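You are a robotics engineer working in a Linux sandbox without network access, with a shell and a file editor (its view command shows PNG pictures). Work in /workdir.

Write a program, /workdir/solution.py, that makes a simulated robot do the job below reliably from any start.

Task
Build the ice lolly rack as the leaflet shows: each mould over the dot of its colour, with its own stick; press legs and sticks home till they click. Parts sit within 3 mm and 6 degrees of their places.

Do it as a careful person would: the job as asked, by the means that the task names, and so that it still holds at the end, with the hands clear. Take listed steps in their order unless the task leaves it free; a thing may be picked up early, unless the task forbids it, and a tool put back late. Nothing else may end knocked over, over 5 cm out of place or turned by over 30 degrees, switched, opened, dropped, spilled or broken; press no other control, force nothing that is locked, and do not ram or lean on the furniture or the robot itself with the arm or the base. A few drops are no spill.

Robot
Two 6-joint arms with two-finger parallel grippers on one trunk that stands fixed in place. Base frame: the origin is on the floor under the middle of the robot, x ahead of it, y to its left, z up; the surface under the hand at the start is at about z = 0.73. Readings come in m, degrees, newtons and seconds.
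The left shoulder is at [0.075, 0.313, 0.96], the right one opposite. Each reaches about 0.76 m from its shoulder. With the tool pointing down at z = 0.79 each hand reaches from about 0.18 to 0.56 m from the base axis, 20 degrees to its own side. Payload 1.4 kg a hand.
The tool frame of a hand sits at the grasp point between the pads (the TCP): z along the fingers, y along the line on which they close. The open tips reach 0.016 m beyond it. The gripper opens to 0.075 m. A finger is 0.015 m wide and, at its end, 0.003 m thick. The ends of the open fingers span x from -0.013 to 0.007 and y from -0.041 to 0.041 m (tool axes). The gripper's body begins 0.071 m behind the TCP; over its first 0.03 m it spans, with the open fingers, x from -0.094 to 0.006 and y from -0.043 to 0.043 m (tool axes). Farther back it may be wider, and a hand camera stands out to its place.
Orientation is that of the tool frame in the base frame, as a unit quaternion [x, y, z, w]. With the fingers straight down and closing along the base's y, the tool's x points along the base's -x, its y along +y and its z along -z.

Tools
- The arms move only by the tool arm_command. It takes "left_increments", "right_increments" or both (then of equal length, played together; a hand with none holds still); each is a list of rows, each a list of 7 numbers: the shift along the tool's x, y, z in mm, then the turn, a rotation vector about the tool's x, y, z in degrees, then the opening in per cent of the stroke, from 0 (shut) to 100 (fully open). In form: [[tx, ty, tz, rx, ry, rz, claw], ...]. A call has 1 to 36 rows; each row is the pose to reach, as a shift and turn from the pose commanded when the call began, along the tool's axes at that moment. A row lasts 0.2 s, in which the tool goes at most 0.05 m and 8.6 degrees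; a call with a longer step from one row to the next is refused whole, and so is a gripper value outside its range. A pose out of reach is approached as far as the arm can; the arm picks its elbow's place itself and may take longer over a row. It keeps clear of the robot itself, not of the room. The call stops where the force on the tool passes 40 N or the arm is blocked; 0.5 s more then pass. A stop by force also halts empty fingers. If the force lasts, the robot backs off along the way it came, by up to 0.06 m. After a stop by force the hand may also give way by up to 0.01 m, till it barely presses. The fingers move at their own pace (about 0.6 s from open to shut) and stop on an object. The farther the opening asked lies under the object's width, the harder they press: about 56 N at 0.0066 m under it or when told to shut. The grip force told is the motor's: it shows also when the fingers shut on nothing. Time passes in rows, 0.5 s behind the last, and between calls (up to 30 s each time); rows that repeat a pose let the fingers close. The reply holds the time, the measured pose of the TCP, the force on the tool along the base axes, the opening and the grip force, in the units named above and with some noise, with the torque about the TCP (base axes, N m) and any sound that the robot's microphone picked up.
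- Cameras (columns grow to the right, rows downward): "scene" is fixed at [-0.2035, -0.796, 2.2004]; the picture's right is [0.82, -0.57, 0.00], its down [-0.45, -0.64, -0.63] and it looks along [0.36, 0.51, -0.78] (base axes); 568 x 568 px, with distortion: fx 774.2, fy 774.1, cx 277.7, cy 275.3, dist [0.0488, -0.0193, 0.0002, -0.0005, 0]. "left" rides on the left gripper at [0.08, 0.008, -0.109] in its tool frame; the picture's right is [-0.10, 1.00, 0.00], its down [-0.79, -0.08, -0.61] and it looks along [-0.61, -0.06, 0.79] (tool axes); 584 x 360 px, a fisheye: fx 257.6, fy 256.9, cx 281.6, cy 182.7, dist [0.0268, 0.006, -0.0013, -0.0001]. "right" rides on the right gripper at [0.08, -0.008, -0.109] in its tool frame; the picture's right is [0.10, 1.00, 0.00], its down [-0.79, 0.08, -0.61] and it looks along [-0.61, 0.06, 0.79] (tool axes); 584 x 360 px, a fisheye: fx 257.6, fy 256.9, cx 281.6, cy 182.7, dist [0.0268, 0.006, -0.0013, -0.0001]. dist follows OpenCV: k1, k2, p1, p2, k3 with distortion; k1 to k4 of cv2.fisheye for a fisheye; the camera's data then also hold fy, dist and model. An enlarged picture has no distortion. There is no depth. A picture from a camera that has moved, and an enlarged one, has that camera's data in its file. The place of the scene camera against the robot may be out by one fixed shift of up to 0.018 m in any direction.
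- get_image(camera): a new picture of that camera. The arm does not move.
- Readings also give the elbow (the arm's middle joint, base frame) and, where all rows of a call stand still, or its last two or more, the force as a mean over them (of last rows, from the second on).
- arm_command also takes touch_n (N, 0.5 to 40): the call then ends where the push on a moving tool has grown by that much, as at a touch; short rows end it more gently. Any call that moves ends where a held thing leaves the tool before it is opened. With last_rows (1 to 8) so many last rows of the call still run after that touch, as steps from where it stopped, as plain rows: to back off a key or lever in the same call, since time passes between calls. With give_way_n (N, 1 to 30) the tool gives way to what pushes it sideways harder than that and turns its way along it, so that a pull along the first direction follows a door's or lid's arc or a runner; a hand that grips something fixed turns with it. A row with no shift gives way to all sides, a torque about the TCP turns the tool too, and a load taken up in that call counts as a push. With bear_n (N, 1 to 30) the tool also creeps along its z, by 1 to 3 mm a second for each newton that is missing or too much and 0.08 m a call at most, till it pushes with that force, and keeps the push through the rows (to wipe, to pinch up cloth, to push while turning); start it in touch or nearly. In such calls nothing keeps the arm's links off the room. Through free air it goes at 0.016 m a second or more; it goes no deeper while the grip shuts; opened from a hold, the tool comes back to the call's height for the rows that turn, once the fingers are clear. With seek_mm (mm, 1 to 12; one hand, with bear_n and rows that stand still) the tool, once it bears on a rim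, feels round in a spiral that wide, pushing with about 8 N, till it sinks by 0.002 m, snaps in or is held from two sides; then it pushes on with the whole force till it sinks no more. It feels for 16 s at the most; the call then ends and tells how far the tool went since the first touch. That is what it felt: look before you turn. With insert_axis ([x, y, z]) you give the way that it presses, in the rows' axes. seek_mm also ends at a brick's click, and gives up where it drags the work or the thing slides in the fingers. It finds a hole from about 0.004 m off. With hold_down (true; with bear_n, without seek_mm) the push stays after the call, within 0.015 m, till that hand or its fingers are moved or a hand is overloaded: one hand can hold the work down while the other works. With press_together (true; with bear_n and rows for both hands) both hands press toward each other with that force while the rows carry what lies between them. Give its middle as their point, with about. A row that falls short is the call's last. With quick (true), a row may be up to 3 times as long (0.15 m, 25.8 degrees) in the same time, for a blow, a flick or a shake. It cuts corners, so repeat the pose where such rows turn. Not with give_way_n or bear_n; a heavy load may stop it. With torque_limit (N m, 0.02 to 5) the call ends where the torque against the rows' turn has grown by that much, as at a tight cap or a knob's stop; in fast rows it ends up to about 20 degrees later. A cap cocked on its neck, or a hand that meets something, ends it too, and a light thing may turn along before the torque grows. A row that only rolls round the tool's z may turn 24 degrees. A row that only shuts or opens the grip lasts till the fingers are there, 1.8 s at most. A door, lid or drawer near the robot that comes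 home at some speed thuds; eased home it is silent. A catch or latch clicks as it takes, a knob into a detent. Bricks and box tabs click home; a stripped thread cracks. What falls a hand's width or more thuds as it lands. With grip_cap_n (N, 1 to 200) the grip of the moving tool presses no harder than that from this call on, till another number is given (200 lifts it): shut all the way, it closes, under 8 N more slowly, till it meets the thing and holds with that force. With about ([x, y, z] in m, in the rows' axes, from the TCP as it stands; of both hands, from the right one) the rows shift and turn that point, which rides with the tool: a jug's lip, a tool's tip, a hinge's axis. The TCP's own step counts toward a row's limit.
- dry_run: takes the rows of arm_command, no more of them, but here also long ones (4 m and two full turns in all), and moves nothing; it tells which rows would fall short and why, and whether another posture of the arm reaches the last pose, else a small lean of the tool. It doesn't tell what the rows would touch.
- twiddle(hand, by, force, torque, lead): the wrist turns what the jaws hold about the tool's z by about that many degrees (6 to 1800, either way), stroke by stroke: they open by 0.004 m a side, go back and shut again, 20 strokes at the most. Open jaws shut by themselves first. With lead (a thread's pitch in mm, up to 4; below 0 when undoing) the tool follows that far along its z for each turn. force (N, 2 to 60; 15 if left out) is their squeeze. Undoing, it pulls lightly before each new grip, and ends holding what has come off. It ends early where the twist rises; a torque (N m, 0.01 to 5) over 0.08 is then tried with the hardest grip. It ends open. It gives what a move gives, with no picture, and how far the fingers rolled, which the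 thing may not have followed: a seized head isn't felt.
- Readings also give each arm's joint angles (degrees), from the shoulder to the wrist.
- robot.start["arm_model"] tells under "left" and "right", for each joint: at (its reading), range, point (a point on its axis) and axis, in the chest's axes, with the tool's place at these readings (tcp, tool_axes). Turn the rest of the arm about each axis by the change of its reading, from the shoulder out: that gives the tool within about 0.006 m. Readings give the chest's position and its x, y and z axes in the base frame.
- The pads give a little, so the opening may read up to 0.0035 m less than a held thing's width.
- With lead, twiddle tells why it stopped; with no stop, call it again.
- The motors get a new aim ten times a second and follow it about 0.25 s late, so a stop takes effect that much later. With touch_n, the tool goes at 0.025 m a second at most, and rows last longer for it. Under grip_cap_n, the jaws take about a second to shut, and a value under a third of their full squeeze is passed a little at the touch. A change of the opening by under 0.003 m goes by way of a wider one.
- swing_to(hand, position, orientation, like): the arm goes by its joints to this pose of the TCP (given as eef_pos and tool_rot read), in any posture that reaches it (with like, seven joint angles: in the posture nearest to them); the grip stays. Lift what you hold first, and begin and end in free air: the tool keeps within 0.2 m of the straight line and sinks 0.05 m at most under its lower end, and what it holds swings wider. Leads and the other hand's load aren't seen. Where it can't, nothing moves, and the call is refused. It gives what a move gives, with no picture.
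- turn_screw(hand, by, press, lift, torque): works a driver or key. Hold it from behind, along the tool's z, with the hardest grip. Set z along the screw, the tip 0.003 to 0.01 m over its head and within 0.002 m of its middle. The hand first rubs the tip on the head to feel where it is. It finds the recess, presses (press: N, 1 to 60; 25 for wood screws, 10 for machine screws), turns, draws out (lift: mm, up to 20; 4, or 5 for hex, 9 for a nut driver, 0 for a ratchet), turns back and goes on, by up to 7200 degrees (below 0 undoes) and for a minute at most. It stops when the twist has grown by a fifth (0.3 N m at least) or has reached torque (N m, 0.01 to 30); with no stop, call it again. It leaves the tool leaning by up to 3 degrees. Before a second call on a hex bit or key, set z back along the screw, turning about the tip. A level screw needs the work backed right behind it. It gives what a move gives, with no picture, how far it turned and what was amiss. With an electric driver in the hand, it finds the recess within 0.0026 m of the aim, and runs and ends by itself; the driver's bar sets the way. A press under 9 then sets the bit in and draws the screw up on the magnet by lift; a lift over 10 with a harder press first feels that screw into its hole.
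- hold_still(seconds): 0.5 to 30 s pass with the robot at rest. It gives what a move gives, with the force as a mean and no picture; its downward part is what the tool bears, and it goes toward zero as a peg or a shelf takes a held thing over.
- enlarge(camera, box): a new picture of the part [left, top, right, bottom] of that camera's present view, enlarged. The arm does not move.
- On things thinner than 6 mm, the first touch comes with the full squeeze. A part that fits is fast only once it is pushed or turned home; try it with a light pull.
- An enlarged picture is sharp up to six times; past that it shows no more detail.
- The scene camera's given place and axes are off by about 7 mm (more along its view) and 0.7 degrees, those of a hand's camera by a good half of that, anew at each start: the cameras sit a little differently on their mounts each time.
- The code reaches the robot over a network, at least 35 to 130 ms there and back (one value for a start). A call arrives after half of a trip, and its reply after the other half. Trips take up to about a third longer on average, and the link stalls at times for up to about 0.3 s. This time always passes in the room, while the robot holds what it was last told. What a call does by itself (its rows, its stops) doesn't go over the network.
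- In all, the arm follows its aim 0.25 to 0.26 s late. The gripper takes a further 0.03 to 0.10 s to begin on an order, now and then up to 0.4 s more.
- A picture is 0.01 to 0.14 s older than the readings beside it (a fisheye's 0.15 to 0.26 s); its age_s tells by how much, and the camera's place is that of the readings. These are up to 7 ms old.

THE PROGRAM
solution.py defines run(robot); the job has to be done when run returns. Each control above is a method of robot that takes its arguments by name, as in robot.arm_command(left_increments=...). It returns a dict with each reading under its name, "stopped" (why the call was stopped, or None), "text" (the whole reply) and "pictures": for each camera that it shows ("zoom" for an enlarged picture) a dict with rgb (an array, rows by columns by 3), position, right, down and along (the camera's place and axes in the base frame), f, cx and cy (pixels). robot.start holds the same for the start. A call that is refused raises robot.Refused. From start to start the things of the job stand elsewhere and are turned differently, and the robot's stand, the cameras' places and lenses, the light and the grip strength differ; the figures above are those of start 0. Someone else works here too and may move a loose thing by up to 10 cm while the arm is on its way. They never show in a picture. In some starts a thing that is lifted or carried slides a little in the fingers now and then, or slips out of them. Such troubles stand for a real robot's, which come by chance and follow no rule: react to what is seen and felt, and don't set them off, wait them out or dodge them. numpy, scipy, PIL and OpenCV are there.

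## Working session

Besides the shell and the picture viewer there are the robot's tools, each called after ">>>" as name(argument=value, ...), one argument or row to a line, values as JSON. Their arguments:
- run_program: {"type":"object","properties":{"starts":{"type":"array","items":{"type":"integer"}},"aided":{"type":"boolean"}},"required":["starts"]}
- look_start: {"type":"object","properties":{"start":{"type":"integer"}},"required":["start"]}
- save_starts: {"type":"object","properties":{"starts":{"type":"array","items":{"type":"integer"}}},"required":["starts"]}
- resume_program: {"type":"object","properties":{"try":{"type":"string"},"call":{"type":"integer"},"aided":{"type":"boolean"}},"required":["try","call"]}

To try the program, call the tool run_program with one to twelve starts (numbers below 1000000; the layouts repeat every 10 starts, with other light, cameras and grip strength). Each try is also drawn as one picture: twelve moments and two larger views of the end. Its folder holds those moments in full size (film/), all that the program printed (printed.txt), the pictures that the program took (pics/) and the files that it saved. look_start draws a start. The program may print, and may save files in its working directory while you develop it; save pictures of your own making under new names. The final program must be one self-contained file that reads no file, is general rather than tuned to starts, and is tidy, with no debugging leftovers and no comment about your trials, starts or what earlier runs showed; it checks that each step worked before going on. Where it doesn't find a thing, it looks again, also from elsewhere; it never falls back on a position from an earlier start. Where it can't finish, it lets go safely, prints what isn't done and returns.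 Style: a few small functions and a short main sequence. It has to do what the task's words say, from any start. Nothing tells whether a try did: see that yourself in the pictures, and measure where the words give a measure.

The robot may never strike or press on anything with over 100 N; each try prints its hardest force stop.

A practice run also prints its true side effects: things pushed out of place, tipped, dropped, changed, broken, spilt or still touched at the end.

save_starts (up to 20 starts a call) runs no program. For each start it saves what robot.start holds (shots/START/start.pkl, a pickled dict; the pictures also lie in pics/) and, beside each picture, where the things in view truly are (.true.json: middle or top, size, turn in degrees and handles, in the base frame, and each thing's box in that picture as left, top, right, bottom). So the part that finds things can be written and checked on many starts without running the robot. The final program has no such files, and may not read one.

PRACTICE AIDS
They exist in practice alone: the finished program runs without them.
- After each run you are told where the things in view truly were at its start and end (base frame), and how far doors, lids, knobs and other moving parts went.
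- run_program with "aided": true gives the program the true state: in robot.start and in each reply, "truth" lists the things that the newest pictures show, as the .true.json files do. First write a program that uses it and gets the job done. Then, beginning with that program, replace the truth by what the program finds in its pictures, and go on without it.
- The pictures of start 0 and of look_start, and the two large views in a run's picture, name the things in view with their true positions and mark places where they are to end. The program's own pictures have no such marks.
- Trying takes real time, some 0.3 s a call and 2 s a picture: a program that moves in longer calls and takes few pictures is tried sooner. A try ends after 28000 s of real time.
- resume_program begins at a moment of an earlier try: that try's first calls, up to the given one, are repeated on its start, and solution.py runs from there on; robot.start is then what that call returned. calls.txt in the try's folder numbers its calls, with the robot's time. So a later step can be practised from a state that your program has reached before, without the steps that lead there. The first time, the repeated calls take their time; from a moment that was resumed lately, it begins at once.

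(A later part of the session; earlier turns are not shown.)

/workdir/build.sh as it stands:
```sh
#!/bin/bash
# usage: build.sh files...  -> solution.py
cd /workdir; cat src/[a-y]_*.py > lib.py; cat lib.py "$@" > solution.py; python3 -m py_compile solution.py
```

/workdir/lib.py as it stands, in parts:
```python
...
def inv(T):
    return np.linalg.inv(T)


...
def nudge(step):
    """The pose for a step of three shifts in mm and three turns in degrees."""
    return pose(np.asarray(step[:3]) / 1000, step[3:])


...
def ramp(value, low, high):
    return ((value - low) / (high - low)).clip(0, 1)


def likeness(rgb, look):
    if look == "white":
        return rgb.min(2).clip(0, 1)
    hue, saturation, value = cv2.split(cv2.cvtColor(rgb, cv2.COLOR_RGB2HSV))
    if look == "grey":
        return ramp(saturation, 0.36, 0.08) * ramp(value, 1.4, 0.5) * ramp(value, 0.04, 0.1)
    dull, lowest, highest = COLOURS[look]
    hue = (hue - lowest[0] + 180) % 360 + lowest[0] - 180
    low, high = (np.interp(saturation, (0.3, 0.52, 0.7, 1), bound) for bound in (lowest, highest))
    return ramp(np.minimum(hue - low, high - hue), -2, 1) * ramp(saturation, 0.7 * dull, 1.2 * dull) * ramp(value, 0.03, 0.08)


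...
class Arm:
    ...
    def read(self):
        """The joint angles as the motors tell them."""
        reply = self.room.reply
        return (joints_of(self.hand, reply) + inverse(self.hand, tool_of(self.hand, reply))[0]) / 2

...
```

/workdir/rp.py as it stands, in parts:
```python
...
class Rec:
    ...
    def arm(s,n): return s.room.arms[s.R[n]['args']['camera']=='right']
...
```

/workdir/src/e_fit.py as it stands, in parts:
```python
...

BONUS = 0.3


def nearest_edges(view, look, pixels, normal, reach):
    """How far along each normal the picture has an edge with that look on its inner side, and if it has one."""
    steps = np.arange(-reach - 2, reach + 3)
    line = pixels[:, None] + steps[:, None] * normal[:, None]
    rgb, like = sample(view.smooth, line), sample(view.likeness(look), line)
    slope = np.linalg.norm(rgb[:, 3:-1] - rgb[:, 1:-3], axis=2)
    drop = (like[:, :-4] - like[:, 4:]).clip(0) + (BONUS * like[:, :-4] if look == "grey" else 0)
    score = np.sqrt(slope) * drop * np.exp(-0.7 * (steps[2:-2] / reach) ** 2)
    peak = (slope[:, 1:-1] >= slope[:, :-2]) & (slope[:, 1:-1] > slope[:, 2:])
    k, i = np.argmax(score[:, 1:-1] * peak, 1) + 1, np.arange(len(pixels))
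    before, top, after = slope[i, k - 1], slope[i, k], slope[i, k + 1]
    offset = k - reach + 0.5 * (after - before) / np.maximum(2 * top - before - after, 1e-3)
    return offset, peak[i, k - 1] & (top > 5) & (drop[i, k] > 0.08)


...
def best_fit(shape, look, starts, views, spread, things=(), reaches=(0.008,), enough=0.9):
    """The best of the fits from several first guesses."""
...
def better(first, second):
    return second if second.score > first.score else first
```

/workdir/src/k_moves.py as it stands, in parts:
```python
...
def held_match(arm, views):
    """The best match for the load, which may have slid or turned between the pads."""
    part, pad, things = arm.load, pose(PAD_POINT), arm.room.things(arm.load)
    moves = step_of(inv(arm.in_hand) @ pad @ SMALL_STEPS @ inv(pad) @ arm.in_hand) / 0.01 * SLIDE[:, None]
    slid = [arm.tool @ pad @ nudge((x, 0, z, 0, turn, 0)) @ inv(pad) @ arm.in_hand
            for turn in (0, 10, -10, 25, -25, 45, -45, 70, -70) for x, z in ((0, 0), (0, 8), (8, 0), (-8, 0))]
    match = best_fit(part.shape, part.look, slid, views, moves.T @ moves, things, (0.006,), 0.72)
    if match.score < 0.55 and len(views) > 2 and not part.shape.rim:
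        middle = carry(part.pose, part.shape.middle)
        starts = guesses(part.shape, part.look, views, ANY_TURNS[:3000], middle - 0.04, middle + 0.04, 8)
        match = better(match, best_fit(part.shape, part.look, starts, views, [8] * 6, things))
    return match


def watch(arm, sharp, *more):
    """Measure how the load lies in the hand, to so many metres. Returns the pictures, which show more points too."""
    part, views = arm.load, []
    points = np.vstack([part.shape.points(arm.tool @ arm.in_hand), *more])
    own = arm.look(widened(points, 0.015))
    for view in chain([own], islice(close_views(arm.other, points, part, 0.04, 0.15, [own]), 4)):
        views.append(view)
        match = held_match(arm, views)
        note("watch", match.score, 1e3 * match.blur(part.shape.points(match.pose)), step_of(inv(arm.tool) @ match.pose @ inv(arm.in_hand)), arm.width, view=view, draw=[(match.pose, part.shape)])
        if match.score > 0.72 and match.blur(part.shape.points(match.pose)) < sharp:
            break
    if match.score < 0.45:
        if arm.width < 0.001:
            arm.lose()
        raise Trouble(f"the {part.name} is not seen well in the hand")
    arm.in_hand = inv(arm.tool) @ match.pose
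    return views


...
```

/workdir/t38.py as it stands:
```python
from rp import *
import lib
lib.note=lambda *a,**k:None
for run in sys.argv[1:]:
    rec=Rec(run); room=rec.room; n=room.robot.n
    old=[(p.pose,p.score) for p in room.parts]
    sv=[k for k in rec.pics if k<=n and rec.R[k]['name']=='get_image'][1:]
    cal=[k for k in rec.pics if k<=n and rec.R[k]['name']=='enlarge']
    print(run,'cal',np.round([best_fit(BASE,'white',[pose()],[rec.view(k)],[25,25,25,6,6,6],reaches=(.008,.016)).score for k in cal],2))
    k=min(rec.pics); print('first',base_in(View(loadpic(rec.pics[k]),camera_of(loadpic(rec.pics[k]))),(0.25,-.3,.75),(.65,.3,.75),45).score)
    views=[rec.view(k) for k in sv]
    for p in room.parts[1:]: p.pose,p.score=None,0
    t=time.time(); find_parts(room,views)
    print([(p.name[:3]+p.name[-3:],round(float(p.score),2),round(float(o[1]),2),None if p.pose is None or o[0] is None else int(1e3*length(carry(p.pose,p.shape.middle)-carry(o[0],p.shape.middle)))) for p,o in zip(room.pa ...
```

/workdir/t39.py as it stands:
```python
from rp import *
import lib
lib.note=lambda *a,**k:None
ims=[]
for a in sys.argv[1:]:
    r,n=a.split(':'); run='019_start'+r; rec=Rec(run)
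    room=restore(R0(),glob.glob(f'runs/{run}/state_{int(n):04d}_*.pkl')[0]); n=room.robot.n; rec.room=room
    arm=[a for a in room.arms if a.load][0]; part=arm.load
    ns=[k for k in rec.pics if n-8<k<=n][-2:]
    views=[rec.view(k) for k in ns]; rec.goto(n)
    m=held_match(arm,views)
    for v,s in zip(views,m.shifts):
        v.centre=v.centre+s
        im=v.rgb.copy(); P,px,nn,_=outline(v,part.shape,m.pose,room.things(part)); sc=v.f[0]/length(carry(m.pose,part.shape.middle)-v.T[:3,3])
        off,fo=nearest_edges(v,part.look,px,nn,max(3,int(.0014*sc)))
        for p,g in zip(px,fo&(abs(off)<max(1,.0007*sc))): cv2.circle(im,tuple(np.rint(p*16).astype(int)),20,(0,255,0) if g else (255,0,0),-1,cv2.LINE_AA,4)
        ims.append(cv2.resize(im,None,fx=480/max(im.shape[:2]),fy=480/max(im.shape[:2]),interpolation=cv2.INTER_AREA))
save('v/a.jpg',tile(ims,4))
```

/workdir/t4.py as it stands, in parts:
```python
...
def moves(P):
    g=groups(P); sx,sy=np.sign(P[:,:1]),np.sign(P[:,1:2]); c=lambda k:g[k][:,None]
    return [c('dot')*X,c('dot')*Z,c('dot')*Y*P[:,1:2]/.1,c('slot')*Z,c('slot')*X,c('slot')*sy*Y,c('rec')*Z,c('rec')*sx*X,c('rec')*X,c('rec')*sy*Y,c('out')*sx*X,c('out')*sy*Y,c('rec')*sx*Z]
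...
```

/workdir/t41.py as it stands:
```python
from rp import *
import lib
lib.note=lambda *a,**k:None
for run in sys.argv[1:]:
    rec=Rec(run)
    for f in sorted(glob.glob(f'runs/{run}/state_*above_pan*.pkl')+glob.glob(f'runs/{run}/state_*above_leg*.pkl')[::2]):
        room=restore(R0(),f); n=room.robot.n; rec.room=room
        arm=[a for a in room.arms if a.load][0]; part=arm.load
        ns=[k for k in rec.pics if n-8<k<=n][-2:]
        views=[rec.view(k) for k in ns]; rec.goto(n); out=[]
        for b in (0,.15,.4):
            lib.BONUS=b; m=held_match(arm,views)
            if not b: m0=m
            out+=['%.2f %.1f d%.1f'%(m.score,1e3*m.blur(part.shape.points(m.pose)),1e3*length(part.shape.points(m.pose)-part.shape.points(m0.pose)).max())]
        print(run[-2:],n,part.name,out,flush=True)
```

View /workdir/v/a.jpg

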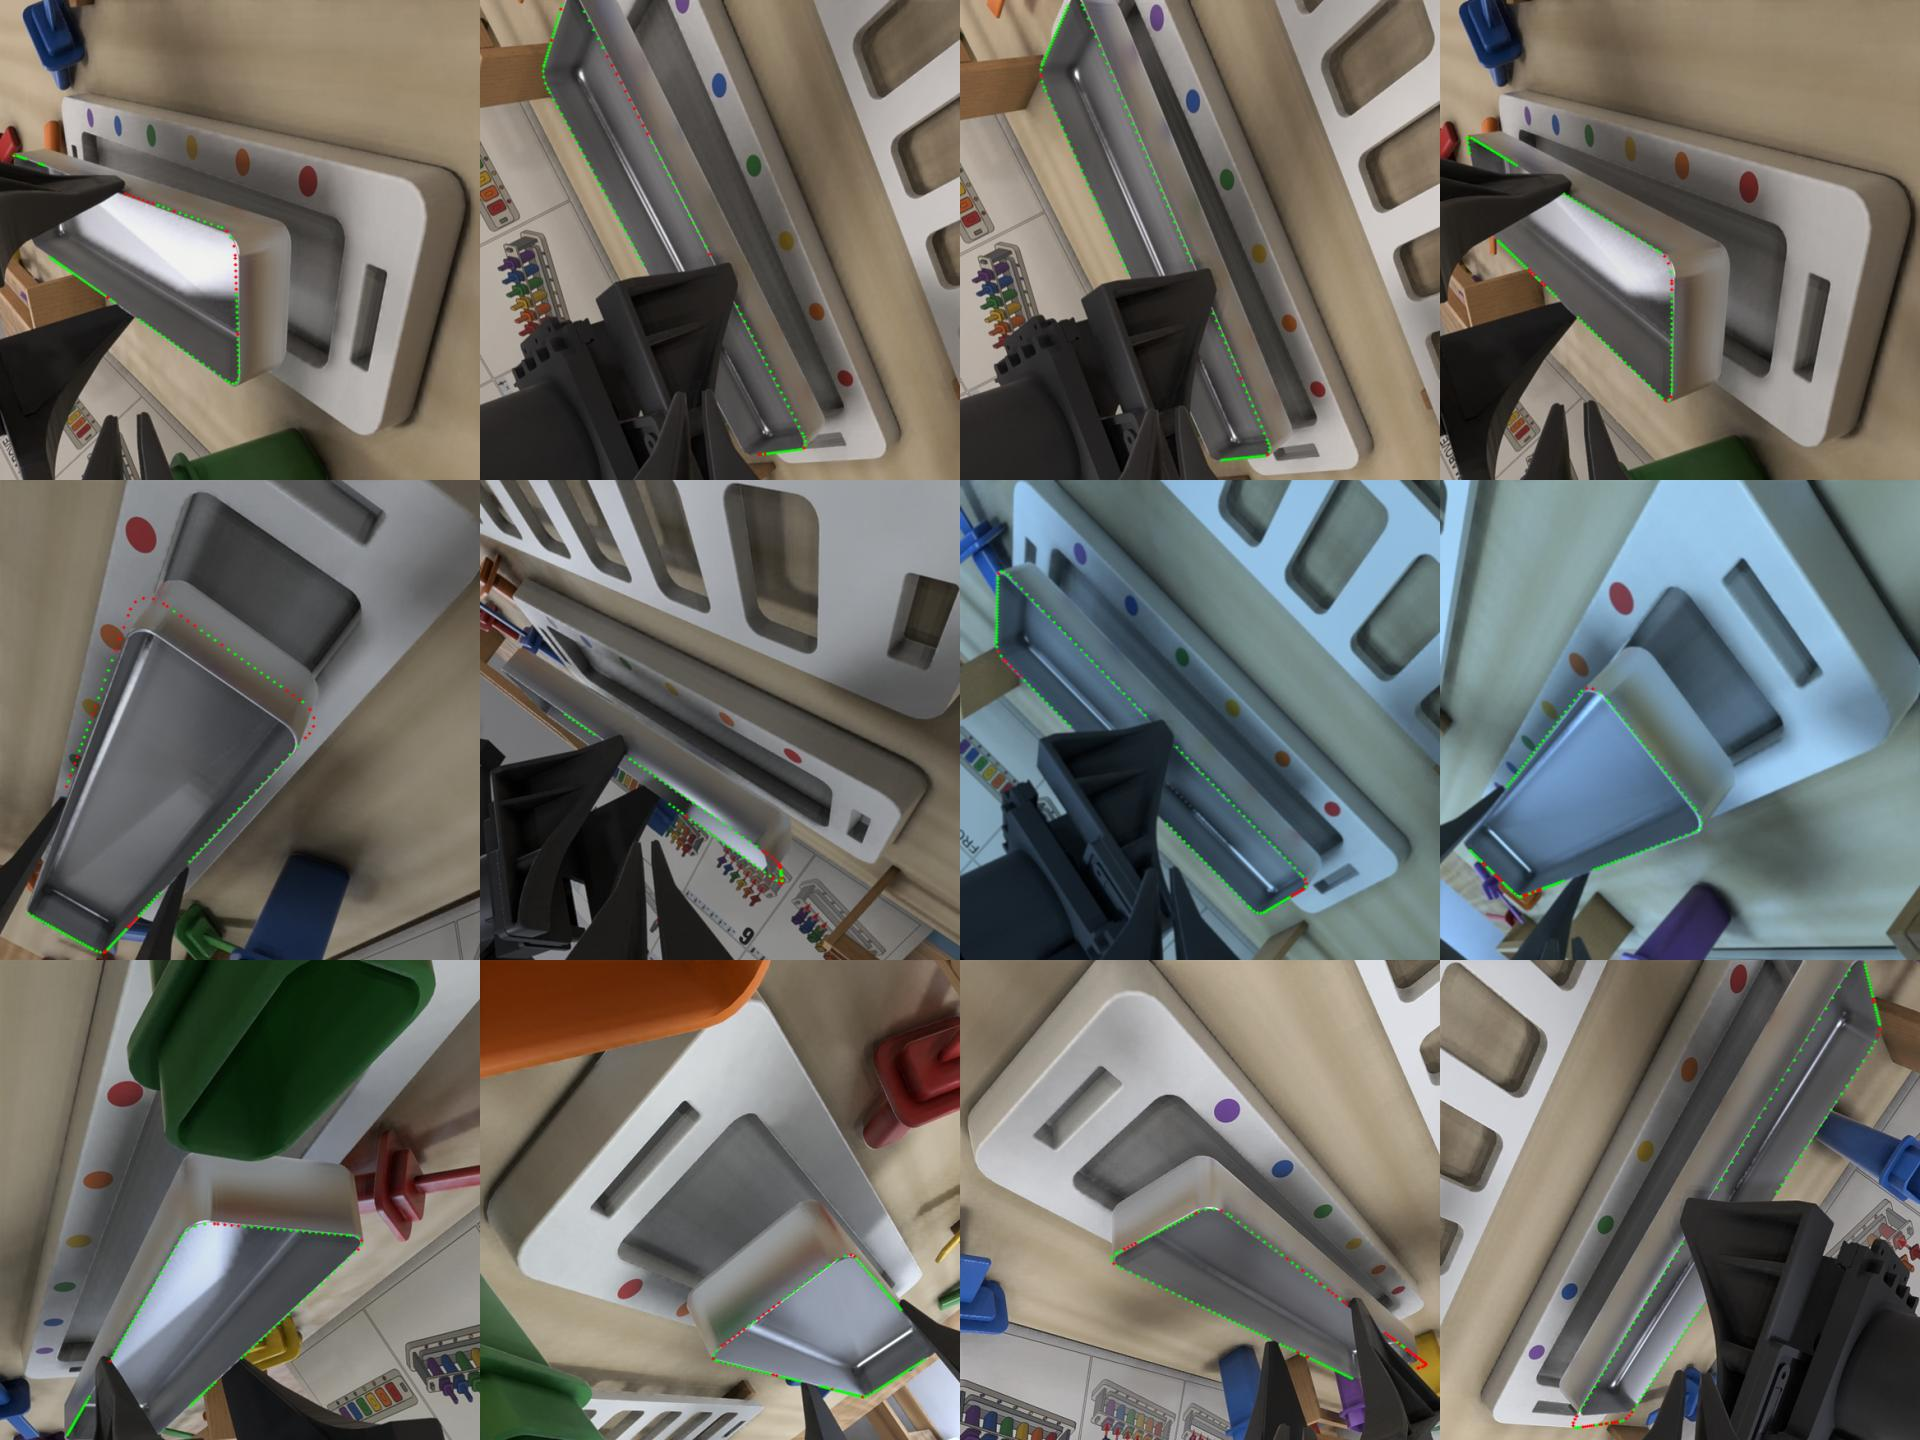

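```bash
cd /workdir && python3 - <<'E'
def sub(f,a,b,n=1):
    s=open(f).read(); assert s.count(a)>=1,(f,a); open(f,'w').write(s.replace(a,b) if n==0 else s.replace(a,b,n))
sub('src/e_fit.py',''' + (BONUS * like[:, :-4] if look == "grey" else 0)
''','''
    if look == "grey":
        drop += 0.3 * like[:, :-4] * ramp(slope, 5, 20)
''')
sub('src/e_fit.py','BONUS = 0.3\n\n\n','')
sub('src/k_moves.py','''    slid = [arm.tool @ pad @ nudge((x, 0, z, 0, turn, 0)) @ inv(pad) @ arm.in_hand
            for turn in (0, 10, -10, 25, -25, 45, -45, 70, -70) for x, z in ((0, 0), (0, 8), (8, 0), (-8, 0))]
    match = best_fit(part.shape, part.look, slid, views, moves.T @ moves, things, (0.006,), 0.72)
''','''    turns = np.array([0, 1, -1, 2.5, -2.5, 4.5, -4.5, 7, -7]) * min(10, 0.6 / part.shape.radius)
    slid = [arm.tool @ pad @ nudge((x, 0, z, 0, turn, 0)) @ inv(pad) @ arm.in_hand
            for x, z in ((0, 0), (0, 8), (8, 0), (-8, 0)) for turn in turns]
    match = best_fit(part.shape, part.look, slid[:3], views, moves.T @ moves, things, (0.006, 0.012))
    if match.score < 0.78:
        match = better(match, best_fit(part.shape, part.look, slid[3:], views, moves.T @ moves, things, enough=0.8))
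''')
sub('src/k_moves.py','if match.score > 0.72 and match.blur','if match.score > 0.78 and match.blur')
s=open('t41.py').read().replace('for b in (0,.15,.4):','for b in (0,):'); open('t41.py','w').write(s)
E
./build.sh exp/devlog.py
export OMP_NUM_THREADS=1; (python3 t41.py 019_start20 019_start22 019_start23 019_start24 > v/a.txt 2>&1 & python3 t41.py 019_start25 019_start26 019_start27 019_start29 > v/b.txt 2>&1; wait); cat v/a.txt v/b.txt | tr -d "'" | sed 's/ d0.0//' | paste - - - -;  python3 t39.py 23:168 20:188 20:281 27:183; (python3 t38.py 019_start20 019_start24 > v/a.txt 2>&1 & python3 t38.py 019_start26 019_start29 > v/b.txt 2>&1; wait); cat v/a.txt v/b.txt | grep pan | tr -d "'" | cut -c1-110
```

```text
20 188 pan [0.76 1.5]	20 205 pan [0.79 1.1]	20 222 pan [0.93 1.4]	20 263 leg [0.80 2.3]
20 281 leg [0.68 2.5]	20 388 leg [0.56 1.9]	20 449 leg [0.61 2.1]	20 473 leg [0.65 2.5]
22 169 pan [0.89 0.9]	22 184 pan [0.92 0.8]	22 266 leg [0.85 0.9]	23 168 pan [0.76 1.4]
23 183 pan [0.81 0.9]	23 261 leg [0.85 1.1]	23 279 leg [0.77 1.4]	24 167 pan [0.78 1.0]
24 182 pan [0.90 2.1]	24 199 pan [0.90 0.8]	24 214 pan [0.92 1.0]	24 296 leg [0.81 1.1]
25 169 pan [0.84 1.2]	25 203 leg [0.96 1.4]	26 166 pan [0.89 0.8]	26 202 leg [0.85 0.9]
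26 243 leg [0.73 1.0]	27 166 pan [0.94 1.1]	27 183 pan [0.86 1.0]	27 202 pan [0.87 1.1]
27 219 pan [0.88 1.0]	27 237 pan [0.95 1.1]	27 329 leg [0.86 0.9]	27 362 leg [0.85 1.5]
29 161 pan [0.93 4.8]	29 177 pan [0.89 1.1]	29 195 pan [0.86 0.9]	29 211 pan [0.79 1.0]
29 247 leg [0.87 0.9]			
[(panpan, 0.72, 0.69, 0), (legleg, 0.85, 0.79, 79), (legleg, 0.59, 0.54, 81), (plaate, 0.92, 0.87, 1), (reduld
[(panpan, 0.63, 0.67, 0), (legleg, 0.87, 0.82, 0), (legleg, 0.82, 0.77, 0), (plaate, 0.86, 0.79, 1), (reduld, 
[(panpan, 0.73, 0.75, 0), (legleg, 0.8, 0.75, 79), (legleg, 0.81, 0.73, 80), (plaate, 0.89, 0.89, 0), (reduld,
[(panpan, 0.88, 0.76, 0), (legleg, 0.83, 0.81, 1), (legleg, 0.86, 0.77, 0), (plaate, 0.94, 0.93, 1), (reduld, 
```

View /workdir/v/a.jpg

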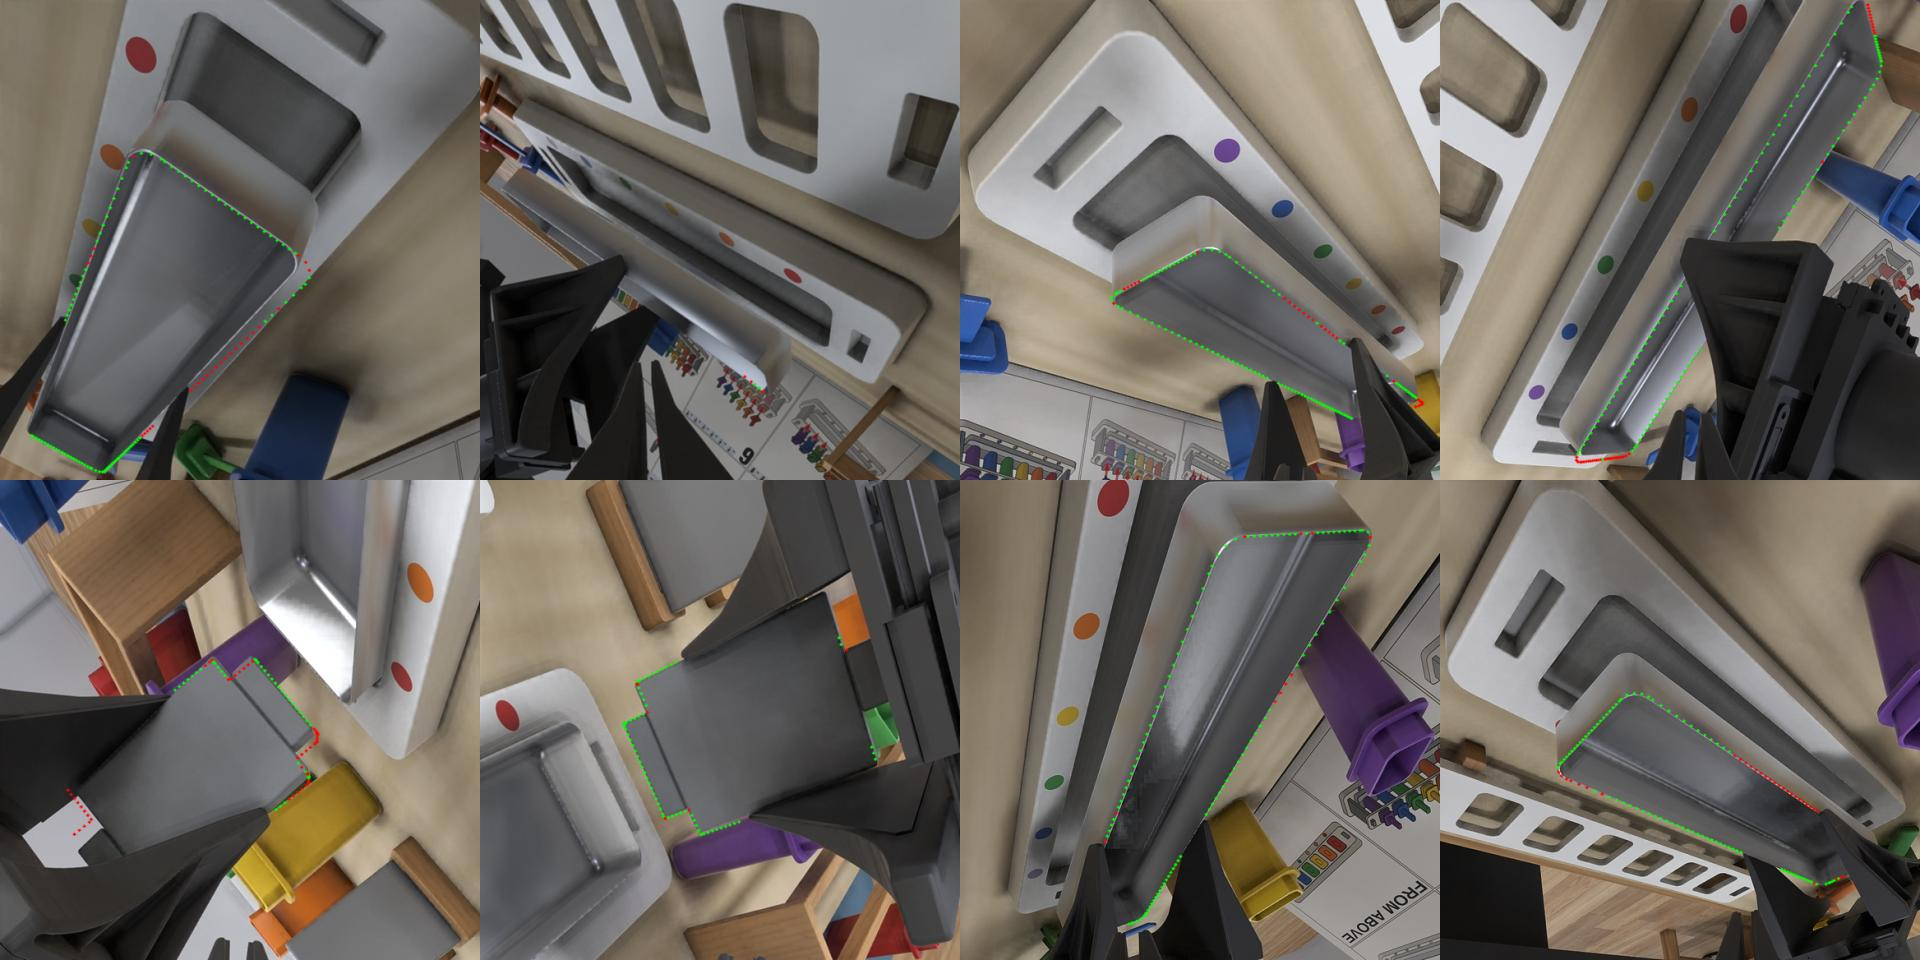

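```bash
cd /workdir && echo 'BUDGET[0]=70*60' > exp/b70.py && ./build.sh exp/devlog.py exp/b70.py && OMP_NUM_THREADS=1 MISS=0.3 timeout 100 python3 fake.py 5 | tail -3; head -3 solution.py; cp -r src old/src_021
```

```text
the pan can't be brought into a fitting grip.
#1052 t1676 c49 TROUBLE the pan can't be brought into a fitting grip
END 5 ['pan', 'leg', 'leg', 'plate', 'red mould', 'orange mould', 'yellow mould', 'green mould', 'blue mould', 'purple mould', 'red stick', 'orange stick', 'yellow stick', 'green stick', 'blue stick', 'purple stick'] calls 1058 pics 198 t 1694 cpu 49
import contextlib
import copy
import functools
```

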